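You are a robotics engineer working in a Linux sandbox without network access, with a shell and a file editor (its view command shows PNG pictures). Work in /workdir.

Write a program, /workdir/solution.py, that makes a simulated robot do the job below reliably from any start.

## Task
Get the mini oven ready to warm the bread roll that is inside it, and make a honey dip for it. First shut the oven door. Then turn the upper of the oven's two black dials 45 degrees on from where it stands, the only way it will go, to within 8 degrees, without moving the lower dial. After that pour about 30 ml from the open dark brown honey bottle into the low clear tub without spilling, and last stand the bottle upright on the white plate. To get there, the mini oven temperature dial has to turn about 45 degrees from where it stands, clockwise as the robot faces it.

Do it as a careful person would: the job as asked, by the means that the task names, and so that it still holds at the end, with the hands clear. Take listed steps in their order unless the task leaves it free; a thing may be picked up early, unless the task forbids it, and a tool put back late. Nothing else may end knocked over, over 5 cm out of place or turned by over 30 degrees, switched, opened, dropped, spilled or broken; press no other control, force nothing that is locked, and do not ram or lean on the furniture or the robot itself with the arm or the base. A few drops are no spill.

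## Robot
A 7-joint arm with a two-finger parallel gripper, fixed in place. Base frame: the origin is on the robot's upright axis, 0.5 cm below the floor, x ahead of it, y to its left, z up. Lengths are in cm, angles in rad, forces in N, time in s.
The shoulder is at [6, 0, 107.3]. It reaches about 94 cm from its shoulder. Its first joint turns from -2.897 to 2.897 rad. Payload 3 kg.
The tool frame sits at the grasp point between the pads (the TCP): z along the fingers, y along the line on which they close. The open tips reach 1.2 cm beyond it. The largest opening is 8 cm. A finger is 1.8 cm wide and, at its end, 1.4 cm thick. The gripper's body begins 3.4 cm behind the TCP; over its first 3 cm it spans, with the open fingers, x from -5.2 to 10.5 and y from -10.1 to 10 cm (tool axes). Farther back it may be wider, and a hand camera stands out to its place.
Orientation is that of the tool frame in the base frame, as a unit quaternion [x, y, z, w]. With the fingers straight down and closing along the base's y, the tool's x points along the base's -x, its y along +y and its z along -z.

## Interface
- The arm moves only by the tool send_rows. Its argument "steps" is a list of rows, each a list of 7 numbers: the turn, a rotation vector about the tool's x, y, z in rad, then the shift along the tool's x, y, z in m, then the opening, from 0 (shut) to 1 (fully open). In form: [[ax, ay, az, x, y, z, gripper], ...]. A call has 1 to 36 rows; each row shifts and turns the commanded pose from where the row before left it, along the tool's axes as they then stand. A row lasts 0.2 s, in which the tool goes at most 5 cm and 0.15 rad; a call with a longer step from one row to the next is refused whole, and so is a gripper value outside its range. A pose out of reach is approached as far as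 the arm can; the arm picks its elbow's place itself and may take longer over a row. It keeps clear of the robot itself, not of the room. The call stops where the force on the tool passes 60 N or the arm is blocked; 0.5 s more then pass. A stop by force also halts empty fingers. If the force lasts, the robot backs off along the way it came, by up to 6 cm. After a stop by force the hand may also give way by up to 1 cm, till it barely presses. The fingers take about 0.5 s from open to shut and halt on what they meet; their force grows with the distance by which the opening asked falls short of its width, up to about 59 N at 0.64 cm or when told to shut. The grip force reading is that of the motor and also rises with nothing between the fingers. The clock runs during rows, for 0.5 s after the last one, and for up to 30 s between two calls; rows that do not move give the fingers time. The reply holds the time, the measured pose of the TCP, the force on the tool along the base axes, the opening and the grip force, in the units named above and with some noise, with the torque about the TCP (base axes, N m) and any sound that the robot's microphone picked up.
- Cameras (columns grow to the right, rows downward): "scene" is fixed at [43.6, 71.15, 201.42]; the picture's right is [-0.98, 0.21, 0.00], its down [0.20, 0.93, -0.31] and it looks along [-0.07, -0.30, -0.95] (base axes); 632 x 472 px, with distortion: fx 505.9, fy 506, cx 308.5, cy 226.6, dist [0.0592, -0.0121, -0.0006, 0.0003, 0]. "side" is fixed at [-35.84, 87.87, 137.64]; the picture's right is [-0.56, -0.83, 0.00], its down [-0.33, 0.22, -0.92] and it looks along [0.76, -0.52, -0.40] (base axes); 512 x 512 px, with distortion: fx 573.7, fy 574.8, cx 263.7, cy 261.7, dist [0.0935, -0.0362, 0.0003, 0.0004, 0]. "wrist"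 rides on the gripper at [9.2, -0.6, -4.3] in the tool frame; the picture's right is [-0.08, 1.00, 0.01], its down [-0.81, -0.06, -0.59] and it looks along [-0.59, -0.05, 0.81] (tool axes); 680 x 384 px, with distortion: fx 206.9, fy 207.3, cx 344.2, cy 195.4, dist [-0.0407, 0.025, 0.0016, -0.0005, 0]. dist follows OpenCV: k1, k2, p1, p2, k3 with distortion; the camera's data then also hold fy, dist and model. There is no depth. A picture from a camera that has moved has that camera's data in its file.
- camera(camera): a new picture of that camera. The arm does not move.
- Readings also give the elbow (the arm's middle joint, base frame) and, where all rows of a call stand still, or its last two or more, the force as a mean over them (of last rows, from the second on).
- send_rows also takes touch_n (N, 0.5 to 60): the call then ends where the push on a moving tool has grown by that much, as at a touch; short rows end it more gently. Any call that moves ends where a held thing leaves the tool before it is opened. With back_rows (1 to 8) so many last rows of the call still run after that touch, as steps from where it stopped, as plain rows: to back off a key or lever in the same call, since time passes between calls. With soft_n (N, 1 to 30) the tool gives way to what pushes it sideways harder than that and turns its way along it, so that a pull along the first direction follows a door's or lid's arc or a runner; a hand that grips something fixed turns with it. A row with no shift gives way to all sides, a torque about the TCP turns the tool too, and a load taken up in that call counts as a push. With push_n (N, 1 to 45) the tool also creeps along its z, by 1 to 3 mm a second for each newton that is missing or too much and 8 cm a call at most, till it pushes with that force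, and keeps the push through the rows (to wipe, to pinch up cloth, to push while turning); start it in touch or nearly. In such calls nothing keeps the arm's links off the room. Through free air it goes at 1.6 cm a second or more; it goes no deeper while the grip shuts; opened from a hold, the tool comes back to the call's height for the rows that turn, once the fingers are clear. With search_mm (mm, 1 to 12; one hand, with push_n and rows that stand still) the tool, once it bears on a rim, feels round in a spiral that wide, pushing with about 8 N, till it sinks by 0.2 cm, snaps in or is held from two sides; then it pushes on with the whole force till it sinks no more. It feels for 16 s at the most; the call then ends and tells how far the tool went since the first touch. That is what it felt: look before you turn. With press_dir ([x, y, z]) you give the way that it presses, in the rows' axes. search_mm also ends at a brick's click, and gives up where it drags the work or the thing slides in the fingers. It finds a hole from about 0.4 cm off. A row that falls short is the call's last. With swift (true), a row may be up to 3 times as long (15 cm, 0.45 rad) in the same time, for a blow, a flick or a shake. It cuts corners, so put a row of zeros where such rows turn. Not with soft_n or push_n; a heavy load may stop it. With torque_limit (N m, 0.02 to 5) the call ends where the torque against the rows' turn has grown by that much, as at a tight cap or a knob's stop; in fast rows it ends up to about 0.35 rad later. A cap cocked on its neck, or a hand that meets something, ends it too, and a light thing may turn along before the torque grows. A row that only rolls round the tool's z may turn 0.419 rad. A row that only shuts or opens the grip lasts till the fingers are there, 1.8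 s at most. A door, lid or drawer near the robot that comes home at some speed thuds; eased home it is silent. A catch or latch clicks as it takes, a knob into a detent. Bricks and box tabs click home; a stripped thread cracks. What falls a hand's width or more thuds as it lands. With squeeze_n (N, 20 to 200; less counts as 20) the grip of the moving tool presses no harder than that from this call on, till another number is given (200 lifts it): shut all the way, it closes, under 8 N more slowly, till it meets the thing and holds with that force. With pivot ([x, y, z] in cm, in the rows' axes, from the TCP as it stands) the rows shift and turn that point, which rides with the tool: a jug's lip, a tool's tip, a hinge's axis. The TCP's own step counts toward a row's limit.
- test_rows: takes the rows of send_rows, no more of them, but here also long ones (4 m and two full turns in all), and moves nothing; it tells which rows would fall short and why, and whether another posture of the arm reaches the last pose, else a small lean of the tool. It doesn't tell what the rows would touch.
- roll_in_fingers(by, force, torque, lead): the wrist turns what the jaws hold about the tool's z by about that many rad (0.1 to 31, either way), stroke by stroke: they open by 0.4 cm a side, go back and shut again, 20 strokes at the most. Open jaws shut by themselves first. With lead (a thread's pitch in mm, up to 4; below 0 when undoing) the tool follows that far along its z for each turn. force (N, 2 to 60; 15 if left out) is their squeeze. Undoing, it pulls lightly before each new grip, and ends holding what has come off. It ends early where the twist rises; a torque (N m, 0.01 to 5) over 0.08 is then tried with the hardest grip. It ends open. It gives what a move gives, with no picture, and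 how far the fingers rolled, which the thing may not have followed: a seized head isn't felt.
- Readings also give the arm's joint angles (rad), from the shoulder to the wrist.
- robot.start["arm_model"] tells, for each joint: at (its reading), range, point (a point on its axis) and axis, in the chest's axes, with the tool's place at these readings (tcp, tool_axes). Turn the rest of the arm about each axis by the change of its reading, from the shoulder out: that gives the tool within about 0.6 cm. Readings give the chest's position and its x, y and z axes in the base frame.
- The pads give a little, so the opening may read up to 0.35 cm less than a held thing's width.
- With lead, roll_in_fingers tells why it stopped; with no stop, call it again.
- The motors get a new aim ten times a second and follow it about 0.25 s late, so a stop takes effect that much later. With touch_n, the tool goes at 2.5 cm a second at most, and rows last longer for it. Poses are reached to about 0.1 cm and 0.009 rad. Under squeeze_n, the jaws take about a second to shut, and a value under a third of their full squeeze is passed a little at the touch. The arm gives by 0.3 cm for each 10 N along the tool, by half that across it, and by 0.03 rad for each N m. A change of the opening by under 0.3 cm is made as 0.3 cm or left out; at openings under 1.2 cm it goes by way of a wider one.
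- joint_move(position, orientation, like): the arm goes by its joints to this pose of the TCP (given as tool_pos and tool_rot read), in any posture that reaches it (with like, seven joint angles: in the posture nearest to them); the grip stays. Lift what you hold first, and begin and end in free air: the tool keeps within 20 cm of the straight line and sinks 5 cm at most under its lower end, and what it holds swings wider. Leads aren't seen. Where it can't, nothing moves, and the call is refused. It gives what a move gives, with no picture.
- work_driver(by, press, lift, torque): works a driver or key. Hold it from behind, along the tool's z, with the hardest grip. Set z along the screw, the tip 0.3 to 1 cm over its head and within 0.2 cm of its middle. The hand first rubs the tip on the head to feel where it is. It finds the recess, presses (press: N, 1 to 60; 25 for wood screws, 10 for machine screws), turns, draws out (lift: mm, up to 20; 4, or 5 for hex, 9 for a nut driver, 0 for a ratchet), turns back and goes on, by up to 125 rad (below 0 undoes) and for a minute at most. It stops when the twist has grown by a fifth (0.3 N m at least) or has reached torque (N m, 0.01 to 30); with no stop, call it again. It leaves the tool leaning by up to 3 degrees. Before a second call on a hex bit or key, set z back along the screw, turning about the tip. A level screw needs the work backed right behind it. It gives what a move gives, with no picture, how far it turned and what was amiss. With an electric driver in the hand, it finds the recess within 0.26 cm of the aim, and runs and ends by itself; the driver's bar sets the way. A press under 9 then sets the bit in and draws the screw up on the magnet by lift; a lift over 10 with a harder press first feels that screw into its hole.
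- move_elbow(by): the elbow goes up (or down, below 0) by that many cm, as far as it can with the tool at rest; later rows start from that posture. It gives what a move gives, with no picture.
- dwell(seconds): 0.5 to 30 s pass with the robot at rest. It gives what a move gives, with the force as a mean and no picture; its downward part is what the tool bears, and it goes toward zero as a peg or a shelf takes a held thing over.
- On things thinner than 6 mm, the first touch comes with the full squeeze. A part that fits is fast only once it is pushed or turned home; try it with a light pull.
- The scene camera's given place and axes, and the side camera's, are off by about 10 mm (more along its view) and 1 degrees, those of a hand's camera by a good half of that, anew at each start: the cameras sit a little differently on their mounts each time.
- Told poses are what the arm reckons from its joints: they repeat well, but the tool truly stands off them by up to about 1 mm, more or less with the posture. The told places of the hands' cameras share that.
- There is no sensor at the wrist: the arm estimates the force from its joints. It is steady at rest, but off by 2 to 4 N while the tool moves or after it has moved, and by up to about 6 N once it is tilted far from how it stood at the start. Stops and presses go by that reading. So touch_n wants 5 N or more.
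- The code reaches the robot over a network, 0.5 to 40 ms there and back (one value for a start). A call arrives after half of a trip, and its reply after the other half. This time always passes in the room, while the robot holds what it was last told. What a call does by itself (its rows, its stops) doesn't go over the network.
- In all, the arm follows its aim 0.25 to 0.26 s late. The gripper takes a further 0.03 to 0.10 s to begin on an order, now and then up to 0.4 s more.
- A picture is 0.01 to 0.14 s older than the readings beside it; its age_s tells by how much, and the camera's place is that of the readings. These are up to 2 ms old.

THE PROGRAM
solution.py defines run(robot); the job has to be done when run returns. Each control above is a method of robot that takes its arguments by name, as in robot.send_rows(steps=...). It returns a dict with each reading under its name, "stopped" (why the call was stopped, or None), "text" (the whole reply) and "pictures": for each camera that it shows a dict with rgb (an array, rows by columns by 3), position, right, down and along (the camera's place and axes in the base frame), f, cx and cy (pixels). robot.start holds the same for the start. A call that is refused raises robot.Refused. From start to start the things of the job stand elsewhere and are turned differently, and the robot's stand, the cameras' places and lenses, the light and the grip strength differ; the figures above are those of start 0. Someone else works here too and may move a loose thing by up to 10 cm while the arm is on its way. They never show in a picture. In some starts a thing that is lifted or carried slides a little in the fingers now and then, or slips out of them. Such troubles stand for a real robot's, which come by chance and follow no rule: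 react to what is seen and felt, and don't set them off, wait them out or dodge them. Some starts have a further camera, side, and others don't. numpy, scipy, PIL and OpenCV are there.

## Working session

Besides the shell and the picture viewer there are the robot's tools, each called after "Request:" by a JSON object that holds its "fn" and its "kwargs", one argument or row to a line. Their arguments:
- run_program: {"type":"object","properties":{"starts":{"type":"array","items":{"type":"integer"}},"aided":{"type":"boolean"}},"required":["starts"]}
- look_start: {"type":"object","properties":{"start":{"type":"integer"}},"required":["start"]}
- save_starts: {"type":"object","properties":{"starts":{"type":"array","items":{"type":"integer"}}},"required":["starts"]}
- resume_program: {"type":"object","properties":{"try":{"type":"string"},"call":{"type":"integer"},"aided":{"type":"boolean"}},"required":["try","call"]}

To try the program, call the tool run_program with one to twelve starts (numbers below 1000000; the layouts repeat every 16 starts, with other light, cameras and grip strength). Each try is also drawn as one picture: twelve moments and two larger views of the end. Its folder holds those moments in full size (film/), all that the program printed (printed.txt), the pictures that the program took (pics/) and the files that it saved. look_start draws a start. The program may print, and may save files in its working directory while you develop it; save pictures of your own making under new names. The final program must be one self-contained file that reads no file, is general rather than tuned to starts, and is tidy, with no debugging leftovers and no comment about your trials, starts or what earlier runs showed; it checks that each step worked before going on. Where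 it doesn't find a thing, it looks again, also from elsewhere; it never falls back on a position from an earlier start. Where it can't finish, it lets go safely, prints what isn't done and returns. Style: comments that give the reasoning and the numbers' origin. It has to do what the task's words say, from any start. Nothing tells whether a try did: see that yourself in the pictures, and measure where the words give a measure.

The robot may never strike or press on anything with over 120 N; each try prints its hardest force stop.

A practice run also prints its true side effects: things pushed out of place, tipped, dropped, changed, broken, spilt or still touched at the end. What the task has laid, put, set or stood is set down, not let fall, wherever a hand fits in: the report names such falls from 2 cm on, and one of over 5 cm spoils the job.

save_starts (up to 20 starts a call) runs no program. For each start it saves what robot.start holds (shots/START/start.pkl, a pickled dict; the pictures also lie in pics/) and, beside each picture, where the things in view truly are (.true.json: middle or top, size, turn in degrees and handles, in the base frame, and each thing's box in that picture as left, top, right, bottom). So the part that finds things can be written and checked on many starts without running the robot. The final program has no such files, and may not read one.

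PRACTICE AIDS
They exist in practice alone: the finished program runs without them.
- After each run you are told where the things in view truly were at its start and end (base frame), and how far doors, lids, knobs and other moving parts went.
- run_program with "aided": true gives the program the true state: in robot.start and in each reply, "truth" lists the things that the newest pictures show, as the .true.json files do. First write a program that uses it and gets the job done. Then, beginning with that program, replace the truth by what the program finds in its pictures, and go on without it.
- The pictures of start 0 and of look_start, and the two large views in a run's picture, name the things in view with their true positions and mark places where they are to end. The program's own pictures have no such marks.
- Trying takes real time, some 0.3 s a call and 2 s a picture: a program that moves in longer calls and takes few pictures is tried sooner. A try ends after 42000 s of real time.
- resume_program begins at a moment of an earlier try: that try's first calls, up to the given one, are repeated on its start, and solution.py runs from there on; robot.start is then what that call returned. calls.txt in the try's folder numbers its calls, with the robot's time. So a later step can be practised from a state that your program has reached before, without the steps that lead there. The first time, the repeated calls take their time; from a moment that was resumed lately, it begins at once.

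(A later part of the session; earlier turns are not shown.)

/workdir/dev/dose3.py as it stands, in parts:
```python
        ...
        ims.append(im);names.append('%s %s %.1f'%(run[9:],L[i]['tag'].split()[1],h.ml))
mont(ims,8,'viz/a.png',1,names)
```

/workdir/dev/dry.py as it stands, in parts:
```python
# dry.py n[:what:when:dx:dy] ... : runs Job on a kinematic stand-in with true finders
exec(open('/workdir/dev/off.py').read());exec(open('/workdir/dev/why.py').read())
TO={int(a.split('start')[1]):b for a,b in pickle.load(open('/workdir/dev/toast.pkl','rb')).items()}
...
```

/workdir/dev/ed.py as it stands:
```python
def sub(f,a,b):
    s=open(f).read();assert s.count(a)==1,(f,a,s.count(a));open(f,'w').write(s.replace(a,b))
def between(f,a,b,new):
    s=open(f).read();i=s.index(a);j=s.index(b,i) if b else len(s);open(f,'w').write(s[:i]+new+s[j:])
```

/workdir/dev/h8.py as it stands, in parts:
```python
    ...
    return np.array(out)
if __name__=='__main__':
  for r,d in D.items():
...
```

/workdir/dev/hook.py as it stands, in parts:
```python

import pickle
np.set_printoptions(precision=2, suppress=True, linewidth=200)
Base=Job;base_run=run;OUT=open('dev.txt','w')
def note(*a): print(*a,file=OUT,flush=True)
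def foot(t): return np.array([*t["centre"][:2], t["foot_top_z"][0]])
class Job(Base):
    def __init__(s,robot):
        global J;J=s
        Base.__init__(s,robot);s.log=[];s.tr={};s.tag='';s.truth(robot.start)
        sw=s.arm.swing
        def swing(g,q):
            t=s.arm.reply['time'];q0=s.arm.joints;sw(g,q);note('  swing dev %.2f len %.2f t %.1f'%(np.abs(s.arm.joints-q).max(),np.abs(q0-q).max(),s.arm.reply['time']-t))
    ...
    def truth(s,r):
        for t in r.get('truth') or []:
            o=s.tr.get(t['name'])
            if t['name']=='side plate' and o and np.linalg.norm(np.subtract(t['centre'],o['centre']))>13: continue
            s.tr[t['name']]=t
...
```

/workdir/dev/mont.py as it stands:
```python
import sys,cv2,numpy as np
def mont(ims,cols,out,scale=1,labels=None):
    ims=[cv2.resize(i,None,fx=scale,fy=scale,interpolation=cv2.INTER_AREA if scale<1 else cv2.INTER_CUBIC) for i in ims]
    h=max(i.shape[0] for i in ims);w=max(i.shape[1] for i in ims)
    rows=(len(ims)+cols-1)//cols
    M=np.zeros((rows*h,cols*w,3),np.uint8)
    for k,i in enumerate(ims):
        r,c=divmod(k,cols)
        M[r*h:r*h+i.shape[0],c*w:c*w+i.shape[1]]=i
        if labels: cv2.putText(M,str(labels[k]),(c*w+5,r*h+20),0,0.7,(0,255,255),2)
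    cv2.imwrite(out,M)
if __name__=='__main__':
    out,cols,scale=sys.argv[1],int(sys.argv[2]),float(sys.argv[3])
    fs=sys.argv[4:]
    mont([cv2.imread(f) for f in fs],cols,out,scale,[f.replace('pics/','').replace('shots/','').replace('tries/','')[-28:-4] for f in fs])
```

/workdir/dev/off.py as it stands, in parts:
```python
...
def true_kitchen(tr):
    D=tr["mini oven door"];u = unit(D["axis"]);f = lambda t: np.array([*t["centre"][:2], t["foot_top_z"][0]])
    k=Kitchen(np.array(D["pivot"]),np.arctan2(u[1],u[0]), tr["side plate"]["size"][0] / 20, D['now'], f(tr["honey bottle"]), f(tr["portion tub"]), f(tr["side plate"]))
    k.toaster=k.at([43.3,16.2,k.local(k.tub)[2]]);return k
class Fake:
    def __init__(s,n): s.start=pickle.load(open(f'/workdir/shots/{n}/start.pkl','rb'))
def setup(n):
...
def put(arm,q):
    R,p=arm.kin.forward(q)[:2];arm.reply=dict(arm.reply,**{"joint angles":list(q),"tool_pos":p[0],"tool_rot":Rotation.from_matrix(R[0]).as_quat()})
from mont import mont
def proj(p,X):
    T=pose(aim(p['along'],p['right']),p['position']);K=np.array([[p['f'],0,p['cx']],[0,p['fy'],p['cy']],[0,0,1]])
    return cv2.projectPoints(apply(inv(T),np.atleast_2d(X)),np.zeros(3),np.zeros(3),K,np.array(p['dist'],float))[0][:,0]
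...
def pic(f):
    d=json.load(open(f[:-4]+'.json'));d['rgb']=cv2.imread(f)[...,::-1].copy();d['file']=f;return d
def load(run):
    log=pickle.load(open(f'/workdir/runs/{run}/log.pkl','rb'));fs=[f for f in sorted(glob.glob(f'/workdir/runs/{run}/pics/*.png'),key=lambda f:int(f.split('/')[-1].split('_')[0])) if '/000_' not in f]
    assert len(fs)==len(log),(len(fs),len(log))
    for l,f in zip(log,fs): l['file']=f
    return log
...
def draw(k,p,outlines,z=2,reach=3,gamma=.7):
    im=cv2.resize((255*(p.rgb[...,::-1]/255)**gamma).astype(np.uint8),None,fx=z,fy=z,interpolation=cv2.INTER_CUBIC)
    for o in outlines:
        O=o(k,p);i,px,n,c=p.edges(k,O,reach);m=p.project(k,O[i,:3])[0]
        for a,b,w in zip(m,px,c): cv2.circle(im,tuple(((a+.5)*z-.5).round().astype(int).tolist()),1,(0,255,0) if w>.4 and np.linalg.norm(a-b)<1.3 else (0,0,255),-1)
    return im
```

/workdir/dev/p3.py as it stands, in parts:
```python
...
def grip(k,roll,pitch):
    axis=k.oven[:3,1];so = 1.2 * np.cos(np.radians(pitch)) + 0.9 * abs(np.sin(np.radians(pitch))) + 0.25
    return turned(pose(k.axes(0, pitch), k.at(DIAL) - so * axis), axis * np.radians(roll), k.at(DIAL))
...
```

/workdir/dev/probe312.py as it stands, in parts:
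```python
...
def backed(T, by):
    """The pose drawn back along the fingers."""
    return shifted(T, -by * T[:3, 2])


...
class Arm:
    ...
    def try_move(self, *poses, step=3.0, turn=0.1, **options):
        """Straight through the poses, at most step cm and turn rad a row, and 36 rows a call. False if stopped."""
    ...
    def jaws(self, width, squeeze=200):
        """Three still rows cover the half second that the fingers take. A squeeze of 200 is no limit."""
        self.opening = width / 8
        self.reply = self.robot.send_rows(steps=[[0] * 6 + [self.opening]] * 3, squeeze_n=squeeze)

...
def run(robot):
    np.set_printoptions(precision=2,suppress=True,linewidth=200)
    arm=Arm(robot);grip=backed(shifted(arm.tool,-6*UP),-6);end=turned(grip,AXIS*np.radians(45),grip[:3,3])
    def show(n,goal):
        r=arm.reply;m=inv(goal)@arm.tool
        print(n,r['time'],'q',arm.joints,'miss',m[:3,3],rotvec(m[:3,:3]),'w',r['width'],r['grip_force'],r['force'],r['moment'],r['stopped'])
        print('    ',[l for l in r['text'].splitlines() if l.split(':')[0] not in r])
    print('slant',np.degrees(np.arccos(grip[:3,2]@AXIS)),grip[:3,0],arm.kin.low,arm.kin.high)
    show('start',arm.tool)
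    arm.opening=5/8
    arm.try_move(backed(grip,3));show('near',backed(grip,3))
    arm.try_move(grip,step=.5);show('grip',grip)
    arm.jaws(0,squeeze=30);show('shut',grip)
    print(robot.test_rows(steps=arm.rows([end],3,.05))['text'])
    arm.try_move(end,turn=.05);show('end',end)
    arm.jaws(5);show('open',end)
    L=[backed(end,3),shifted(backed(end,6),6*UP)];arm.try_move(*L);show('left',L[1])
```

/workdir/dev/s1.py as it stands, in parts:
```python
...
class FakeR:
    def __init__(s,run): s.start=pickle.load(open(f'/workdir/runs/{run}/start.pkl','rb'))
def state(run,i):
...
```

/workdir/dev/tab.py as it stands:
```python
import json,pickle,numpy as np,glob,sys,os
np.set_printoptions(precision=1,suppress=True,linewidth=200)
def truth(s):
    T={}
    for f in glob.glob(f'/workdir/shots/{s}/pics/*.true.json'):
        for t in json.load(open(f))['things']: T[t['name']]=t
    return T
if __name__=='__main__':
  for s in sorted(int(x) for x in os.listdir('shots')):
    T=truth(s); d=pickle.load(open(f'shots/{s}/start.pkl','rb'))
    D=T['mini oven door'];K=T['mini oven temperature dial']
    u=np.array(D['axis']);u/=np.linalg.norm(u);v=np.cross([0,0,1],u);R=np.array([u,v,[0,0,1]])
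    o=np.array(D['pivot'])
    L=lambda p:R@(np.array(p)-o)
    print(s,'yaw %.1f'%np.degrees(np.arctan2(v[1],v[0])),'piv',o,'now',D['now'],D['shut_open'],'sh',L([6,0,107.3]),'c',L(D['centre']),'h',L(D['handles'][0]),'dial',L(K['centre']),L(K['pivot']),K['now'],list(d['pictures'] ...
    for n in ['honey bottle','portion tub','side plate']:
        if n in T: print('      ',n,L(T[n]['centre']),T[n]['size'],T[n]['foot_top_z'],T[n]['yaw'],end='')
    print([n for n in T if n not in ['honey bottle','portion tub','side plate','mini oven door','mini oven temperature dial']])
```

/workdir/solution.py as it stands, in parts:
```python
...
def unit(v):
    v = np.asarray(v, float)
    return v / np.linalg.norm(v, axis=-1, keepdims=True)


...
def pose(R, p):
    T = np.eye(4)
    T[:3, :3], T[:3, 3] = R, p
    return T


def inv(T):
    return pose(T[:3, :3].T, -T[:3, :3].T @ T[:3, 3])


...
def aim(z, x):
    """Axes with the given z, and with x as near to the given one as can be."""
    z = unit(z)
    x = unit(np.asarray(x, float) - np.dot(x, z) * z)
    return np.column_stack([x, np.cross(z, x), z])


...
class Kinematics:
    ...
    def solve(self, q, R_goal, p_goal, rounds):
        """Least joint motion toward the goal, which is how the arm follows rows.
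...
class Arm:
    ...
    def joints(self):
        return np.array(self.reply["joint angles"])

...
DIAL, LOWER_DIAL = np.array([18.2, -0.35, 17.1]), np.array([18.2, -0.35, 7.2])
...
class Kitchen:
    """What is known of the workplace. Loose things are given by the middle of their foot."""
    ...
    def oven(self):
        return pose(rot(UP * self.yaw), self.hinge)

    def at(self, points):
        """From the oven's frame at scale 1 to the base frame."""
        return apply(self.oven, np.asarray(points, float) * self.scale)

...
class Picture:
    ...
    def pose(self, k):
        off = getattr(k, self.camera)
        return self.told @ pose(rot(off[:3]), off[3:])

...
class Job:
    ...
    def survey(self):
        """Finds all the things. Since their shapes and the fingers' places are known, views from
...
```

```bash
cd /workdir; cat > dev/sv.py <<'E'
# sv.py runs.. : replays survey (+door check) from the saved pictures of any run; error of the dial's place
exec(open('/workdir/dev/off.py').read())
def start_of(run):
    f=f'/workdir/runs/{run}/start.pkl';n=int(run[9:])
    if os.path.exists(f): s=pickle.load(open(f,'rb'));return s,load(run)[5]['truth']
    return pickle.load(open(f'/workdir/shots/{n}/start.pkl','rb')),tab.truth(n)
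class RB:
    class Refused(Exception): pass
class Replay(Job):
    def __init__(s,run):
        r=RB();r.start,s.tr=start_of(run);Job.__init__(s,r);s.files=[f for f in sorted(glob.glob(f'/workdir/runs/{run}/pics/*.png')) if '/000_' not in f];s.n=0;s.P=[]
        D=s.tr['mini oven door'];u=unit(D['axis']);s.K=Kitchen(np.array(D['pivot']),np.arctan2(u[1],u[0]),tab.truth(int(run[9:])%16)['side plate']['size'][0]/20,88.)
    def face(s,*a): return True
    def picture(s,c):
        while c not in s.files[s.n]: s.n+=1
        d=pic(s.files[s.n]);s.n+=1;a=s.arm
        if c=='wrist':
            T=pose(aim(d['along'],d['right']),d['position'])@inv(s.camera);q=a.kin.solve(a.joints[None],T[None,:3,:3],T[None,:3,3],60)[0][0]
            a.reply=dict(a.reply,**{"joint angles":list(q),"tool_pos":T[:3,3],"tool_rot":Rotation.from_matrix(T[:3,:3]).as_quat()})
        p=Picture(c,d,a);p.file=d['file'];s.P.append(p);return p
    def err(s,k=None): k=k or s.k;return (10*(k.at(DIAL)-s.K.at(DIAL))@s.K.oven[:3,:3]).round()
def replay(run):
    J=Replay(run);J.arm.jaws=lambda *a:0;J.survey();return J
if __name__=='__main__':
  for run in sys.argv[1:]:
    J=replay(run);k=J.k;print(run,'dial err mm',J.err(),'scale %.3f/%.3f'%(k.scale,J.K.scale),'yaw %.1f door %.1f'%(np.degrees(k.yaw-J.K.yaw+np.pi)%360-180,k.door),np.degrees(k.wrist[:3]),k.wrist[3:],flush=True)
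    pickle.dump(dict(vars(k)),open(f'/tmp/k_{run}.pkl','wb'))
  if len(sys.argv)==2: mont([draw(k,p,[oven_with_door,finger_outline,plate_outline,tub_outline,bottle_outline],gamma=.5) for p in J.P if p.camera=='wrist'][:2],1,'viz/a.png',1)
E
python3 dev/sv.py 022_start{304,305,306,307,308,309} > /tmp/o1.txt 2>&1 & python3 dev/sv.py 022_start{310,311,317,318,319}; wait; cat /tmp/o1.txt; python3 dev/sv.py 022_start312
```

```text
022_start310 dial err mm [-1. -0. -2.] scale 0.979/0.975 yaw -0.2 door 88.4 [-0.23  0.44  0.18] [-0.56  0.43  0.57]
022_start311 dial err mm [ 1.  1. -1.] scale 1.030/1.030 yaw -0.3 door 87.4 [-0.57  0.09  0.11] [-0.38 -0.1   0.34]
022_start317 dial err mm [-2.  0. -0.] scale 1.024/1.020 yaw 0.1 door 88.4 [ 0.13 -0.21 -0.31] [ 0.63 -0.29 -0.7 ]
022_start318 dial err mm [ 0. -0. -1.] scale 0.983/0.980 yaw 0.0 door 88.2 [ 0.38 -0.38  0.45] [0.15 0.58 0.52]
022_start319 dial err mm [-1.  1. -1.] scale 0.986/0.985 yaw -0.2 door 87.3 [ 0.28  0.4  -0.25] [0.29 0.14 0.07]
022_start304 dial err mm [-1.  1. -2.] scale 1.032/1.025 yaw -0.2 door 87.9 [-0.28 -0.18  0.3 ] [-0.18  0.03 -0.36]
022_start305 dial err mm [ 1. -1. -1.] scale 1.006/1.000 yaw -0.4 door 87.6 [ 0.28 -0.14  0.32] [-0.43  0.43 -0.23]
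022_start306 dial err mm [-1.  0. -1.] scale 1.007/1.000 yaw 0.1 door 88.4 [-0.09 -0.14  0.03] [-0.23  0.32  0.41]
022_start307 dial err mm [-1. -0. -1.] scale 1.001/1.000 yaw -0.0 door 87.0 [-0.01  0.07 -0.22] [-0.32 -0.59 -0.18]
022_start308 dial err mm [-1. -1.  0.] scale 1.003/1.000 yaw 0.0 door 87.7 [-0.05  0.19 -0.37] [ 0.02  0.14 -0.54]
022_start309 dial err mm [ 0. -0. -1.] scale 0.981/0.975 yaw -0.3 door 89.3 [-0.08 -0.3   0.81] [-0.61  0.35 -0.21]
022_start312 dial err mm [-1. -2. -0.] scale 0.980/0.975 yaw -0.4 door 87.9 [-0.52 -0.21  0.39] [-0.21 -0.13  1.07]
```

View /workdir/viz/a.png

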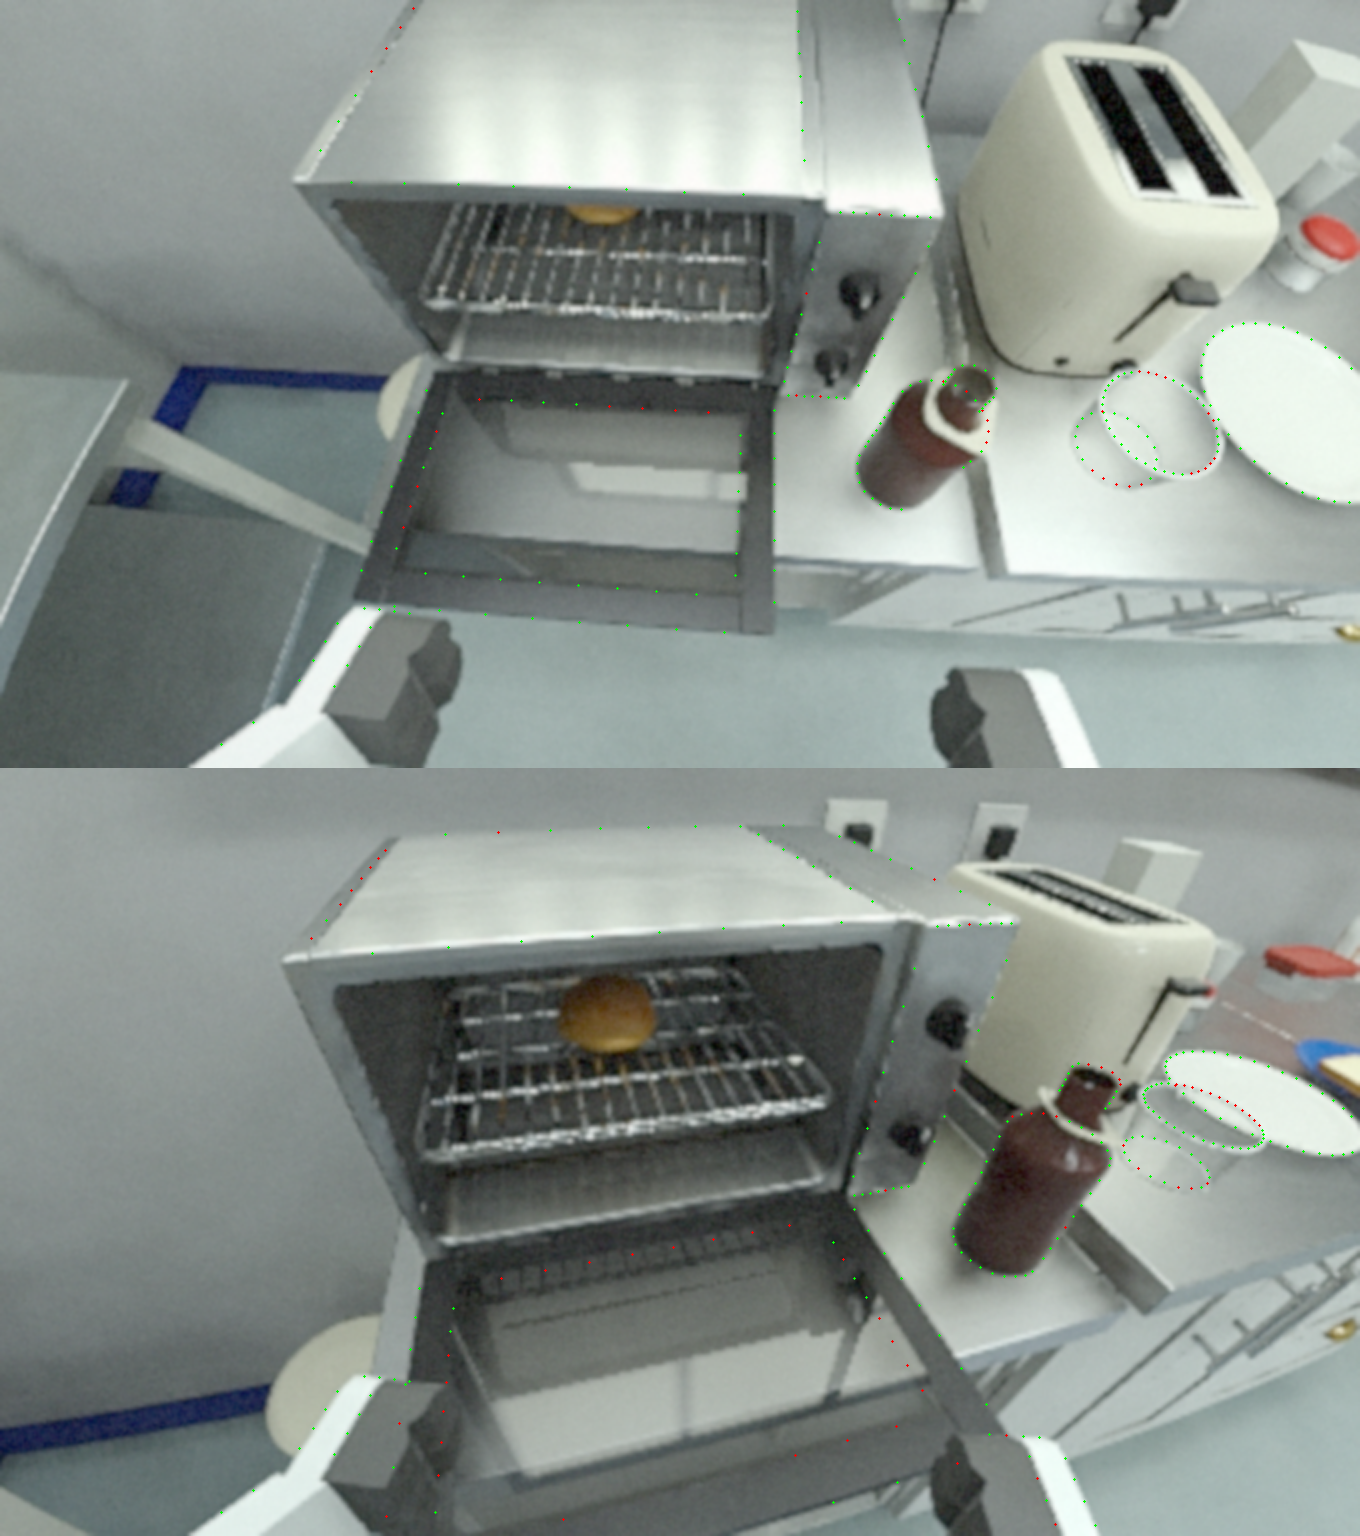

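```bash
cd /workdir && python3 - <<'E'
s=open('dev/probe312.py').read()
i=s.index("    show('start'")
s=s[:i]+'''    import pickle
    pickle.dump(dict(robot.start),open('start.pkl','wb'));print(grip.tolist())
    for t in robot.camera(camera='wrist').get('truth',[]):
        if 'oven' in t['name']: print(t)
    arm.opening=5/8
    for b in (3,1.5,1,.6,.3,0):
        arm.try_move(backed(grip,b),step=.5);show(str(b),backed(grip,b))
    robot.camera(camera='wrist')
    for w in (4.5,4,3.5): arm.jaws(w);show(str(w),grip)
    robot.camera(camera='wrist')
'''
open('solution.py','w').write(s.replace("        print('    ',[l for l in r['text'].splitlines() if l.split(':')[0] not in r])\n",""))
E
```

```text
(no output)
```

Request:
{"fn": "resume_program", "kwargs": {
  "try": "022_start312",
  "call": 48,
  "aided": true
}}

```text
start 312: the program ran to its end; ended at 104 s after 12 calls; force stops 0; side effects: oven temp is still touched; picture: runs/025_start312/film.png
truly, at the start (base frame, cm): mini oven door middle [10.7, 66.2, 84.3], turned to 88.0 degrees (shut 0.0, open 88.0); mini oven temperature dial middle [33.9, 60.7, 100.5], turned to 0.0 degrees (shut 0.0, open 270.0); honey bottle middle [35.9, 51.2, 90.3], turned 42.0 degrees; portion tub middle [52.5, 40.5, 88.5], turned -16.0 degrees; side plate middle [70.2, 32.2, 86.5], turned 154.0 degrees; mini oven timer dial middle [33.9, 60.7, 90.8], turned to -0.0 degrees (shut 0.0, open 270.0)
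truly, at the end (base frame, cm): mini oven door middle [18.1, 75.3, 95.7], turned to -0.0 degrees (shut 0.0, open 88.0); mini oven temperature dial middle [33.9, 60.7, 100.5], turned to -0.0 degrees (shut 0.0, open 270.0); honey bottle middle [14.9, 65.4, 90.3], turned 54.0 degrees; portion tub middle [52.5, 40.5, 88.5], turned -16.0 degrees; side plate middle [70.2, 32.2, 86.5], turned 154.0 degrees; mini oven timer dial middle [33.9, 60.7, 90.8], turned to -0.0 degrees (shut 0.0, open 270.0); toaster lever middle [61.7, 55.9, 97.8], slid to -0.0 (shut 0.0, open 7.4); toaster browning dial middle [56.8, 45.3, 89.2], turned to 100.0 degrees (shut 0.0, open 250.0); toaster middle [63.8, 58.4, 94.7], turned -39.0 degrees; mini oven cord middle [64.9, 84.4, 88.3]; mini oven plug middle [69.8, 84.3, 104.1], turned -39.0 degrees
truly, parts that move: mini oven door turns from 0 (shut) to 88 (open) degrees: 88 at the start, -0 to 88 on the way, -0 at the end; mini oven temperature dial turns from 0 (shut) to 270 (open) degrees: 0 at the start, 0 to 0 on the way, -0 at the end; mini oven timer dial turns from 0 (shut) to 270 (open) degrees: -0 at the start, -0 to -0 on the way, -0 at the end; toaster cancel button slides from 0 (shut) to 2 (open) mm: -0 at the start, -0 to -0 on the way, -0 at the end; toaster lever slides from 0 (shut) to 74 (open) mm: -0 at the start, -0 to -0 on the way, -0 at the end; toaster browning dial turns from 0 (shut) to 250 (open) degrees: 100 at the start, 100 to 100 on the way, 100 at the end
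slant 20.473391939347405 [ 0.51 -0.86  0.  ] [-2.86 -1.73 -2.86  0.1  -2.86 -0.58 -3.65] [2.86 1.73 2.86 3.04 2.86 3.12 2.08]
[[0.5090526172764018, -0.0033289174224667706, 0.8607289649784295, 34.00437378987058], [-0.8607349594275697, -0.002983237522054538, 0.5090446246775484, 60.46426774806529], [0.0008731914247406825, -0.9999900092514327, -0.004383940471123726, 101.27369635717325], [0.0, 0.0, 0.0, 1.0]]
{'name': 'mini oven door', 'centre': [18.1, 75.3, 95.7], 'handles': [[15.1, 72.2, 104.9]], 'moves': 'turns', 'axis': [0.78, -0.63, 0.0], 'pivot': [21.1, 72.9, 83.9], 'now': -0.0, 'shut_open': [0.0, 88.0]}
{'name': 'mini oven temperature dial', 'centre': [33.9, 60.7, 100.5], 'handles': [[34.0, 60.8, 100.5]], 'moves': 'turns', 'axis': [0.63, 0.78, 0.0], 'pivot': [34.6, 61.5, 100.5], 'now': 0.0, 'shut_open': [0.0, 270.0]}
{'name': 'mini oven timer dial', 'centre': [33.9, 60.7, 90.8], 'handles': [[34.0, 60.8, 90.8]], 'moves': 'turns', 'axis': [0.63, 0.78, 0.0], 'pivot': [34.6, 61.5, 90.8], 'now': -0.0, 'shut_open': [0.0, 270.0]}
3 96.0 q [ 0.93  0.31  0.44  2.24 -2.27  1.24  1.02] miss [-0.04 -0.05  0.07] [ 0. -0. -0.] w 4.95 0.1 [0.7, 2.2, 3.5] [0.0, 0.49, -0.19] None
1.5 97.1 q [ 0.92  0.33  0.43  2.21 -2.29  1.23  1.01] miss [0.04 0.03 0.07] [ 0. -0. -0.] w 4.95 0.1 [0.4, 2.1, 3.9] [-0.11, 0.51, -0.18] None
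1 97.8 q [ 0.92  0.34  0.43  2.2  -2.29  1.22  1.01] miss [-0.01  0.02 -0.08] [ 0. -0. -0.] w 4.95 0.1 [0.7, 2.1, 4.0] [-0.04, 0.44, -0.24] None
0.6 98.5 q [ 0.92  0.35  0.42  2.19 -2.3   1.22  1.01] miss [-0.    0.03 -0.04] [ 0. -0. -0.] w 4.95 0.0 [0.8, 1.7, 3.9] [0.0, 0.54, -0.13] None
0.3 99.3 q [ 0.92  0.35  0.42  2.18 -2.3   1.22  1.01] miss [ 0.04 -0.01 -0.07] [0.   0.01 0.01] w 4.95 0.1 [-1.1, -0.8, 3.6] [0.26, 0.4, -0.02] None
0 100.0 q [ 0.91  0.35  0.42  2.18 -2.31  1.21  1.02] miss [ 0.06 -0.   -0.36] [ 0. -0.  0.] w 4.95 0.1 [-7.5, -8.6, 5.2] [0.43, 0.62, -0.1] None
4.5 101.3 q [ 0.92  0.35  0.42  2.18 -2.31  1.22  1.01] miss [ 0.05  0.01 -0.36] [0. 0. 0.] w 4.72 7.1 [-7.5, -9.0, 5.2] [0.23, 0.53, -0.13] None
4 102.7 q [ 0.92  0.36  0.42  2.18 -2.31  1.22  1.02] miss [ 0.04  0.28 -0.34] [ 0.   -0.    0.01] w 4.19 7.1 [-6.8, -7.7, 0.0] [0.18, 0.51, -0.19] None
3.5 104.0 q [ 0.92  0.36  0.42  2.18 -2.31  1.22  1.02] miss [ 0.05  0.45 -0.37] [0.   0.   0.01] w 3.86 12.8 [-6.3, -7.0, -5.1] [0.4, 0.48, -0.15] None
```

```bash
cd /workdir && cat src/*.py > solution.py; ls runs/024_start312/pics
```

```text
ls: cannot access 'runs/024_start312/pics': No such file or directory
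```

```bash
cd /workdir; head -34 runs/022_start312/calls.txt | paste - - - - - -; ls runs/022_start312/pics | grep png | tr '\n' ' '; python3 - <<'E'
exec(open('dev/ed.py').read())
sub('dev/sv.py',"    def face(s,*a): return True\n","""    def face(s,*a):
        s.arm.swing=lambda g,q:put(s.arm,q);return Job.face(s,*a)
""")
E
python3 dev/sv.py 022_start312; cat runs/022_start312/pics/00[1-9]_wrist.json | tr -d ' \n' | cut -c1-900
```

```text
1 1.1 s send_rows	2 1.2 s camera	3 7.5 s joint_move	4 7.5 s camera	5 7.5 s camera	6 11.4 s joint_move
7 11.4 s camera	8 15.3 s joint_move	9 15.3 s camera	10 17.0 s joint_move	11 17.0 s camera	12 26.2 s joint_move
13 26.3 s camera	14 28.7 s send_rows	15 32.9 s joint_move	16 35.1 s send_rows	17 41.6 s send_rows	18 42.7 s send_rows
19 44.2 s send_rows	20 45.9 s send_rows	21 49.0 s joint_move	22 49.0 s camera	23 49.1 s camera	24 49.6 s camera
25 49.6 s camera	26 58.5 s joint_move	27 58.5 s camera	28 58.5 s camera	29 60.6 s send_rows	30 62.1 s send_rows
31 62.1 s camera	32 62.1 s camera	33 65.3 s send_rows	34 68.9 s send_rows		
000_scene.png 000_side.png 000_wrist.png 002_scene.png 005_wrist.png 006_scene.png 008_wrist.png 011_wrist.png 013_wrist.png 016_wrist.png 028_wrist.png 029_scene.png 030_wrist.png 031_scene.png 034_wrist.png 035_scene.png 038_wrist.png 039_scene.png 054_wrist.png 055_scene.png 057_wrist.png 022_start312 dial err mm [-1. -2. -0.] scale 0.981/0.975 yaw -0.4 door 87.8 [-0.52 -0.23  0.38] [-0.21 -0.13  1.07]
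{"position":[10.36,46.46,130.79],"right":[0.8172,-0.5764,0.0008],"down":[-0.5075,-0.7202,-0.473],"along":[0.2732,0.3861,-0.881],"f":266.5,"cx":350.2,"cy":203.5,"fy":266.2,"dist":[-0.0384,-0.0048,0.0002,0.0006,0],"model":"radial","age_s":0.017}{"position":[-4.36,54.67,117.21],"right":[0.5865,-0.8091,0.0351],"down":[-0.5273,-0.4144,-0.7418],"along":[0.6147,0.4166,-0.6698],"f":266.5,"cx":350.2,"cy":203.5,"fy":266.2,"dist":[-0.0384,-0.0048,0.0002,0.0006,0],"model":"radial","age_s":0.046}
```

```bash
cd /workdir && cat > dev/ends3.py <<'E'

def base_run(robot):
    j=Job(robot);_fit=fit;S=[]
    def f(k,free,*a):
        _fit(k,free,*a)
        if 'wrist' in free: S.append(dict(vars(k)))
    globals()['fit']=f
    j.survey();pickle.dump(S,open('fits.pkl','wb'));t=j.tr['mini oven temperature dial']
    for s in S:
        k=Kitchen(**s);print((10*(k.at(DIAL)-t['pivot'])@k.oven[:3,:3]).round(),'%.3f'%k.scale,np.degrees(k.wrist[:3]).round(1),k.wrist[3:].round(1))
E
cat src/*.py dev/hook.py dev/ends3.py > solution.py
```

```text
(no output)
```

Request:
{"fn": "run_program", "kwargs": {
  "starts": [312],
  "aided": true
}}

```text
start 312: the program ran to its end; ended at 27 s after 13 calls; force stops 0; side effects: none; picture: runs/026_start312/film.png
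truly, at the start (base frame, cm): mini oven door middle [10.7, 66.2, 84.3], turned to 88.0 degrees (shut 0.0, open 88.0); mini oven temperature dial middle [33.9, 60.7, 100.5], turned to 0.0 degrees (shut 0.0, open 270.0); honey bottle middle [35.9, 51.2, 90.3], turned 42.0 degrees; portion tub middle [52.5, 40.5, 88.5], turned -16.0 degrees; side plate middle [70.2, 32.2, 86.5], turned 154.0 degrees; mini oven timer dial middle [33.9, 60.7, 90.8], turned to -0.0 degrees (shut 0.0, open 270.0)
truly, at the end (base frame, cm): mini oven door middle [10.7, 66.2, 84.3], turned to 88.0 degrees (shut 0.0, open 88.0); mini oven temperature dial middle [33.9, 60.7, 100.5], turned to 0.0 degrees (shut 0.0, open 270.0); honey bottle middle [35.9, 51.2, 90.3], turned 42.0 degrees; portion tub middle [52.5, 40.5, 88.5], turned -16.0 degrees; side plate middle [70.2, 32.2, 86.5], turned 154.0 degrees; toaster browning dial middle [56.8, 45.3, 89.2], turned to 100.0 degrees (shut 0.0, open 250.0); toaster lever middle [61.7, 55.9, 97.8], slid to -0.0 (shut 0.0, open 7.4); mini oven timer dial middle [33.9, 60.7, 90.8], turned to -0.0 degrees (shut 0.0, open 270.0); toaster middle [63.8, 58.4, 94.7], turned -39.0 degrees; glue box middle [83.3, 52.2, 96.3], turned 134.0 degrees
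truly, parts that move: mini oven door turns from 0 (shut) to 88 (open) degrees: 88 at the start, 88 to 88 on the way, 88 at the end; mini oven temperature dial turns from 0 (shut) to 270 (open) degrees: 0 at the start, 0 to 0 on the way, 0 at the end; mini oven timer dial turns from 0 (shut) to 270 (open) degrees: -0 at the start, -0 to -0 on the way, -0 at the end; toaster browning dial turns from 0 (shut) to 250 (open) degrees: 100 at the start, 100 to 100 on the way, 100 at the end; toaster lever slides from 0 (shut) to 74 (open) mm: -0 at the start, -0 to -0 on the way, -0 at the end
[ -5.  10. -47.] 1.000 [0. 0. 0.] [-0.2 -1.5  0.2]
[ 3.  7. 14.] 0.987 [-0.6 -0.3  0.4] [-0.1 -1.7  0.3]
[-1.  6. 14.] 0.985 [-1.  -0.7  0. ] [-0.  -1.7  0.2]
```

```bash
cd /workdir && cat src/*.py > solution.py
```

```text
(no output)
```

```bash
cd /workdir && ls && wc -l src/*.py
```

```text
dev
dev.txt
pics
runs
shots
solution.py
src
start0
viz
  203 src/a_arm.py
  315 src/b_plan.py
  181 src/c1_vision.py
   67 src/c2_outlines.py
  248 src/c3_finding.py
  161 src/d_ways.py
  377 src/e_task.py
 1552 total
```

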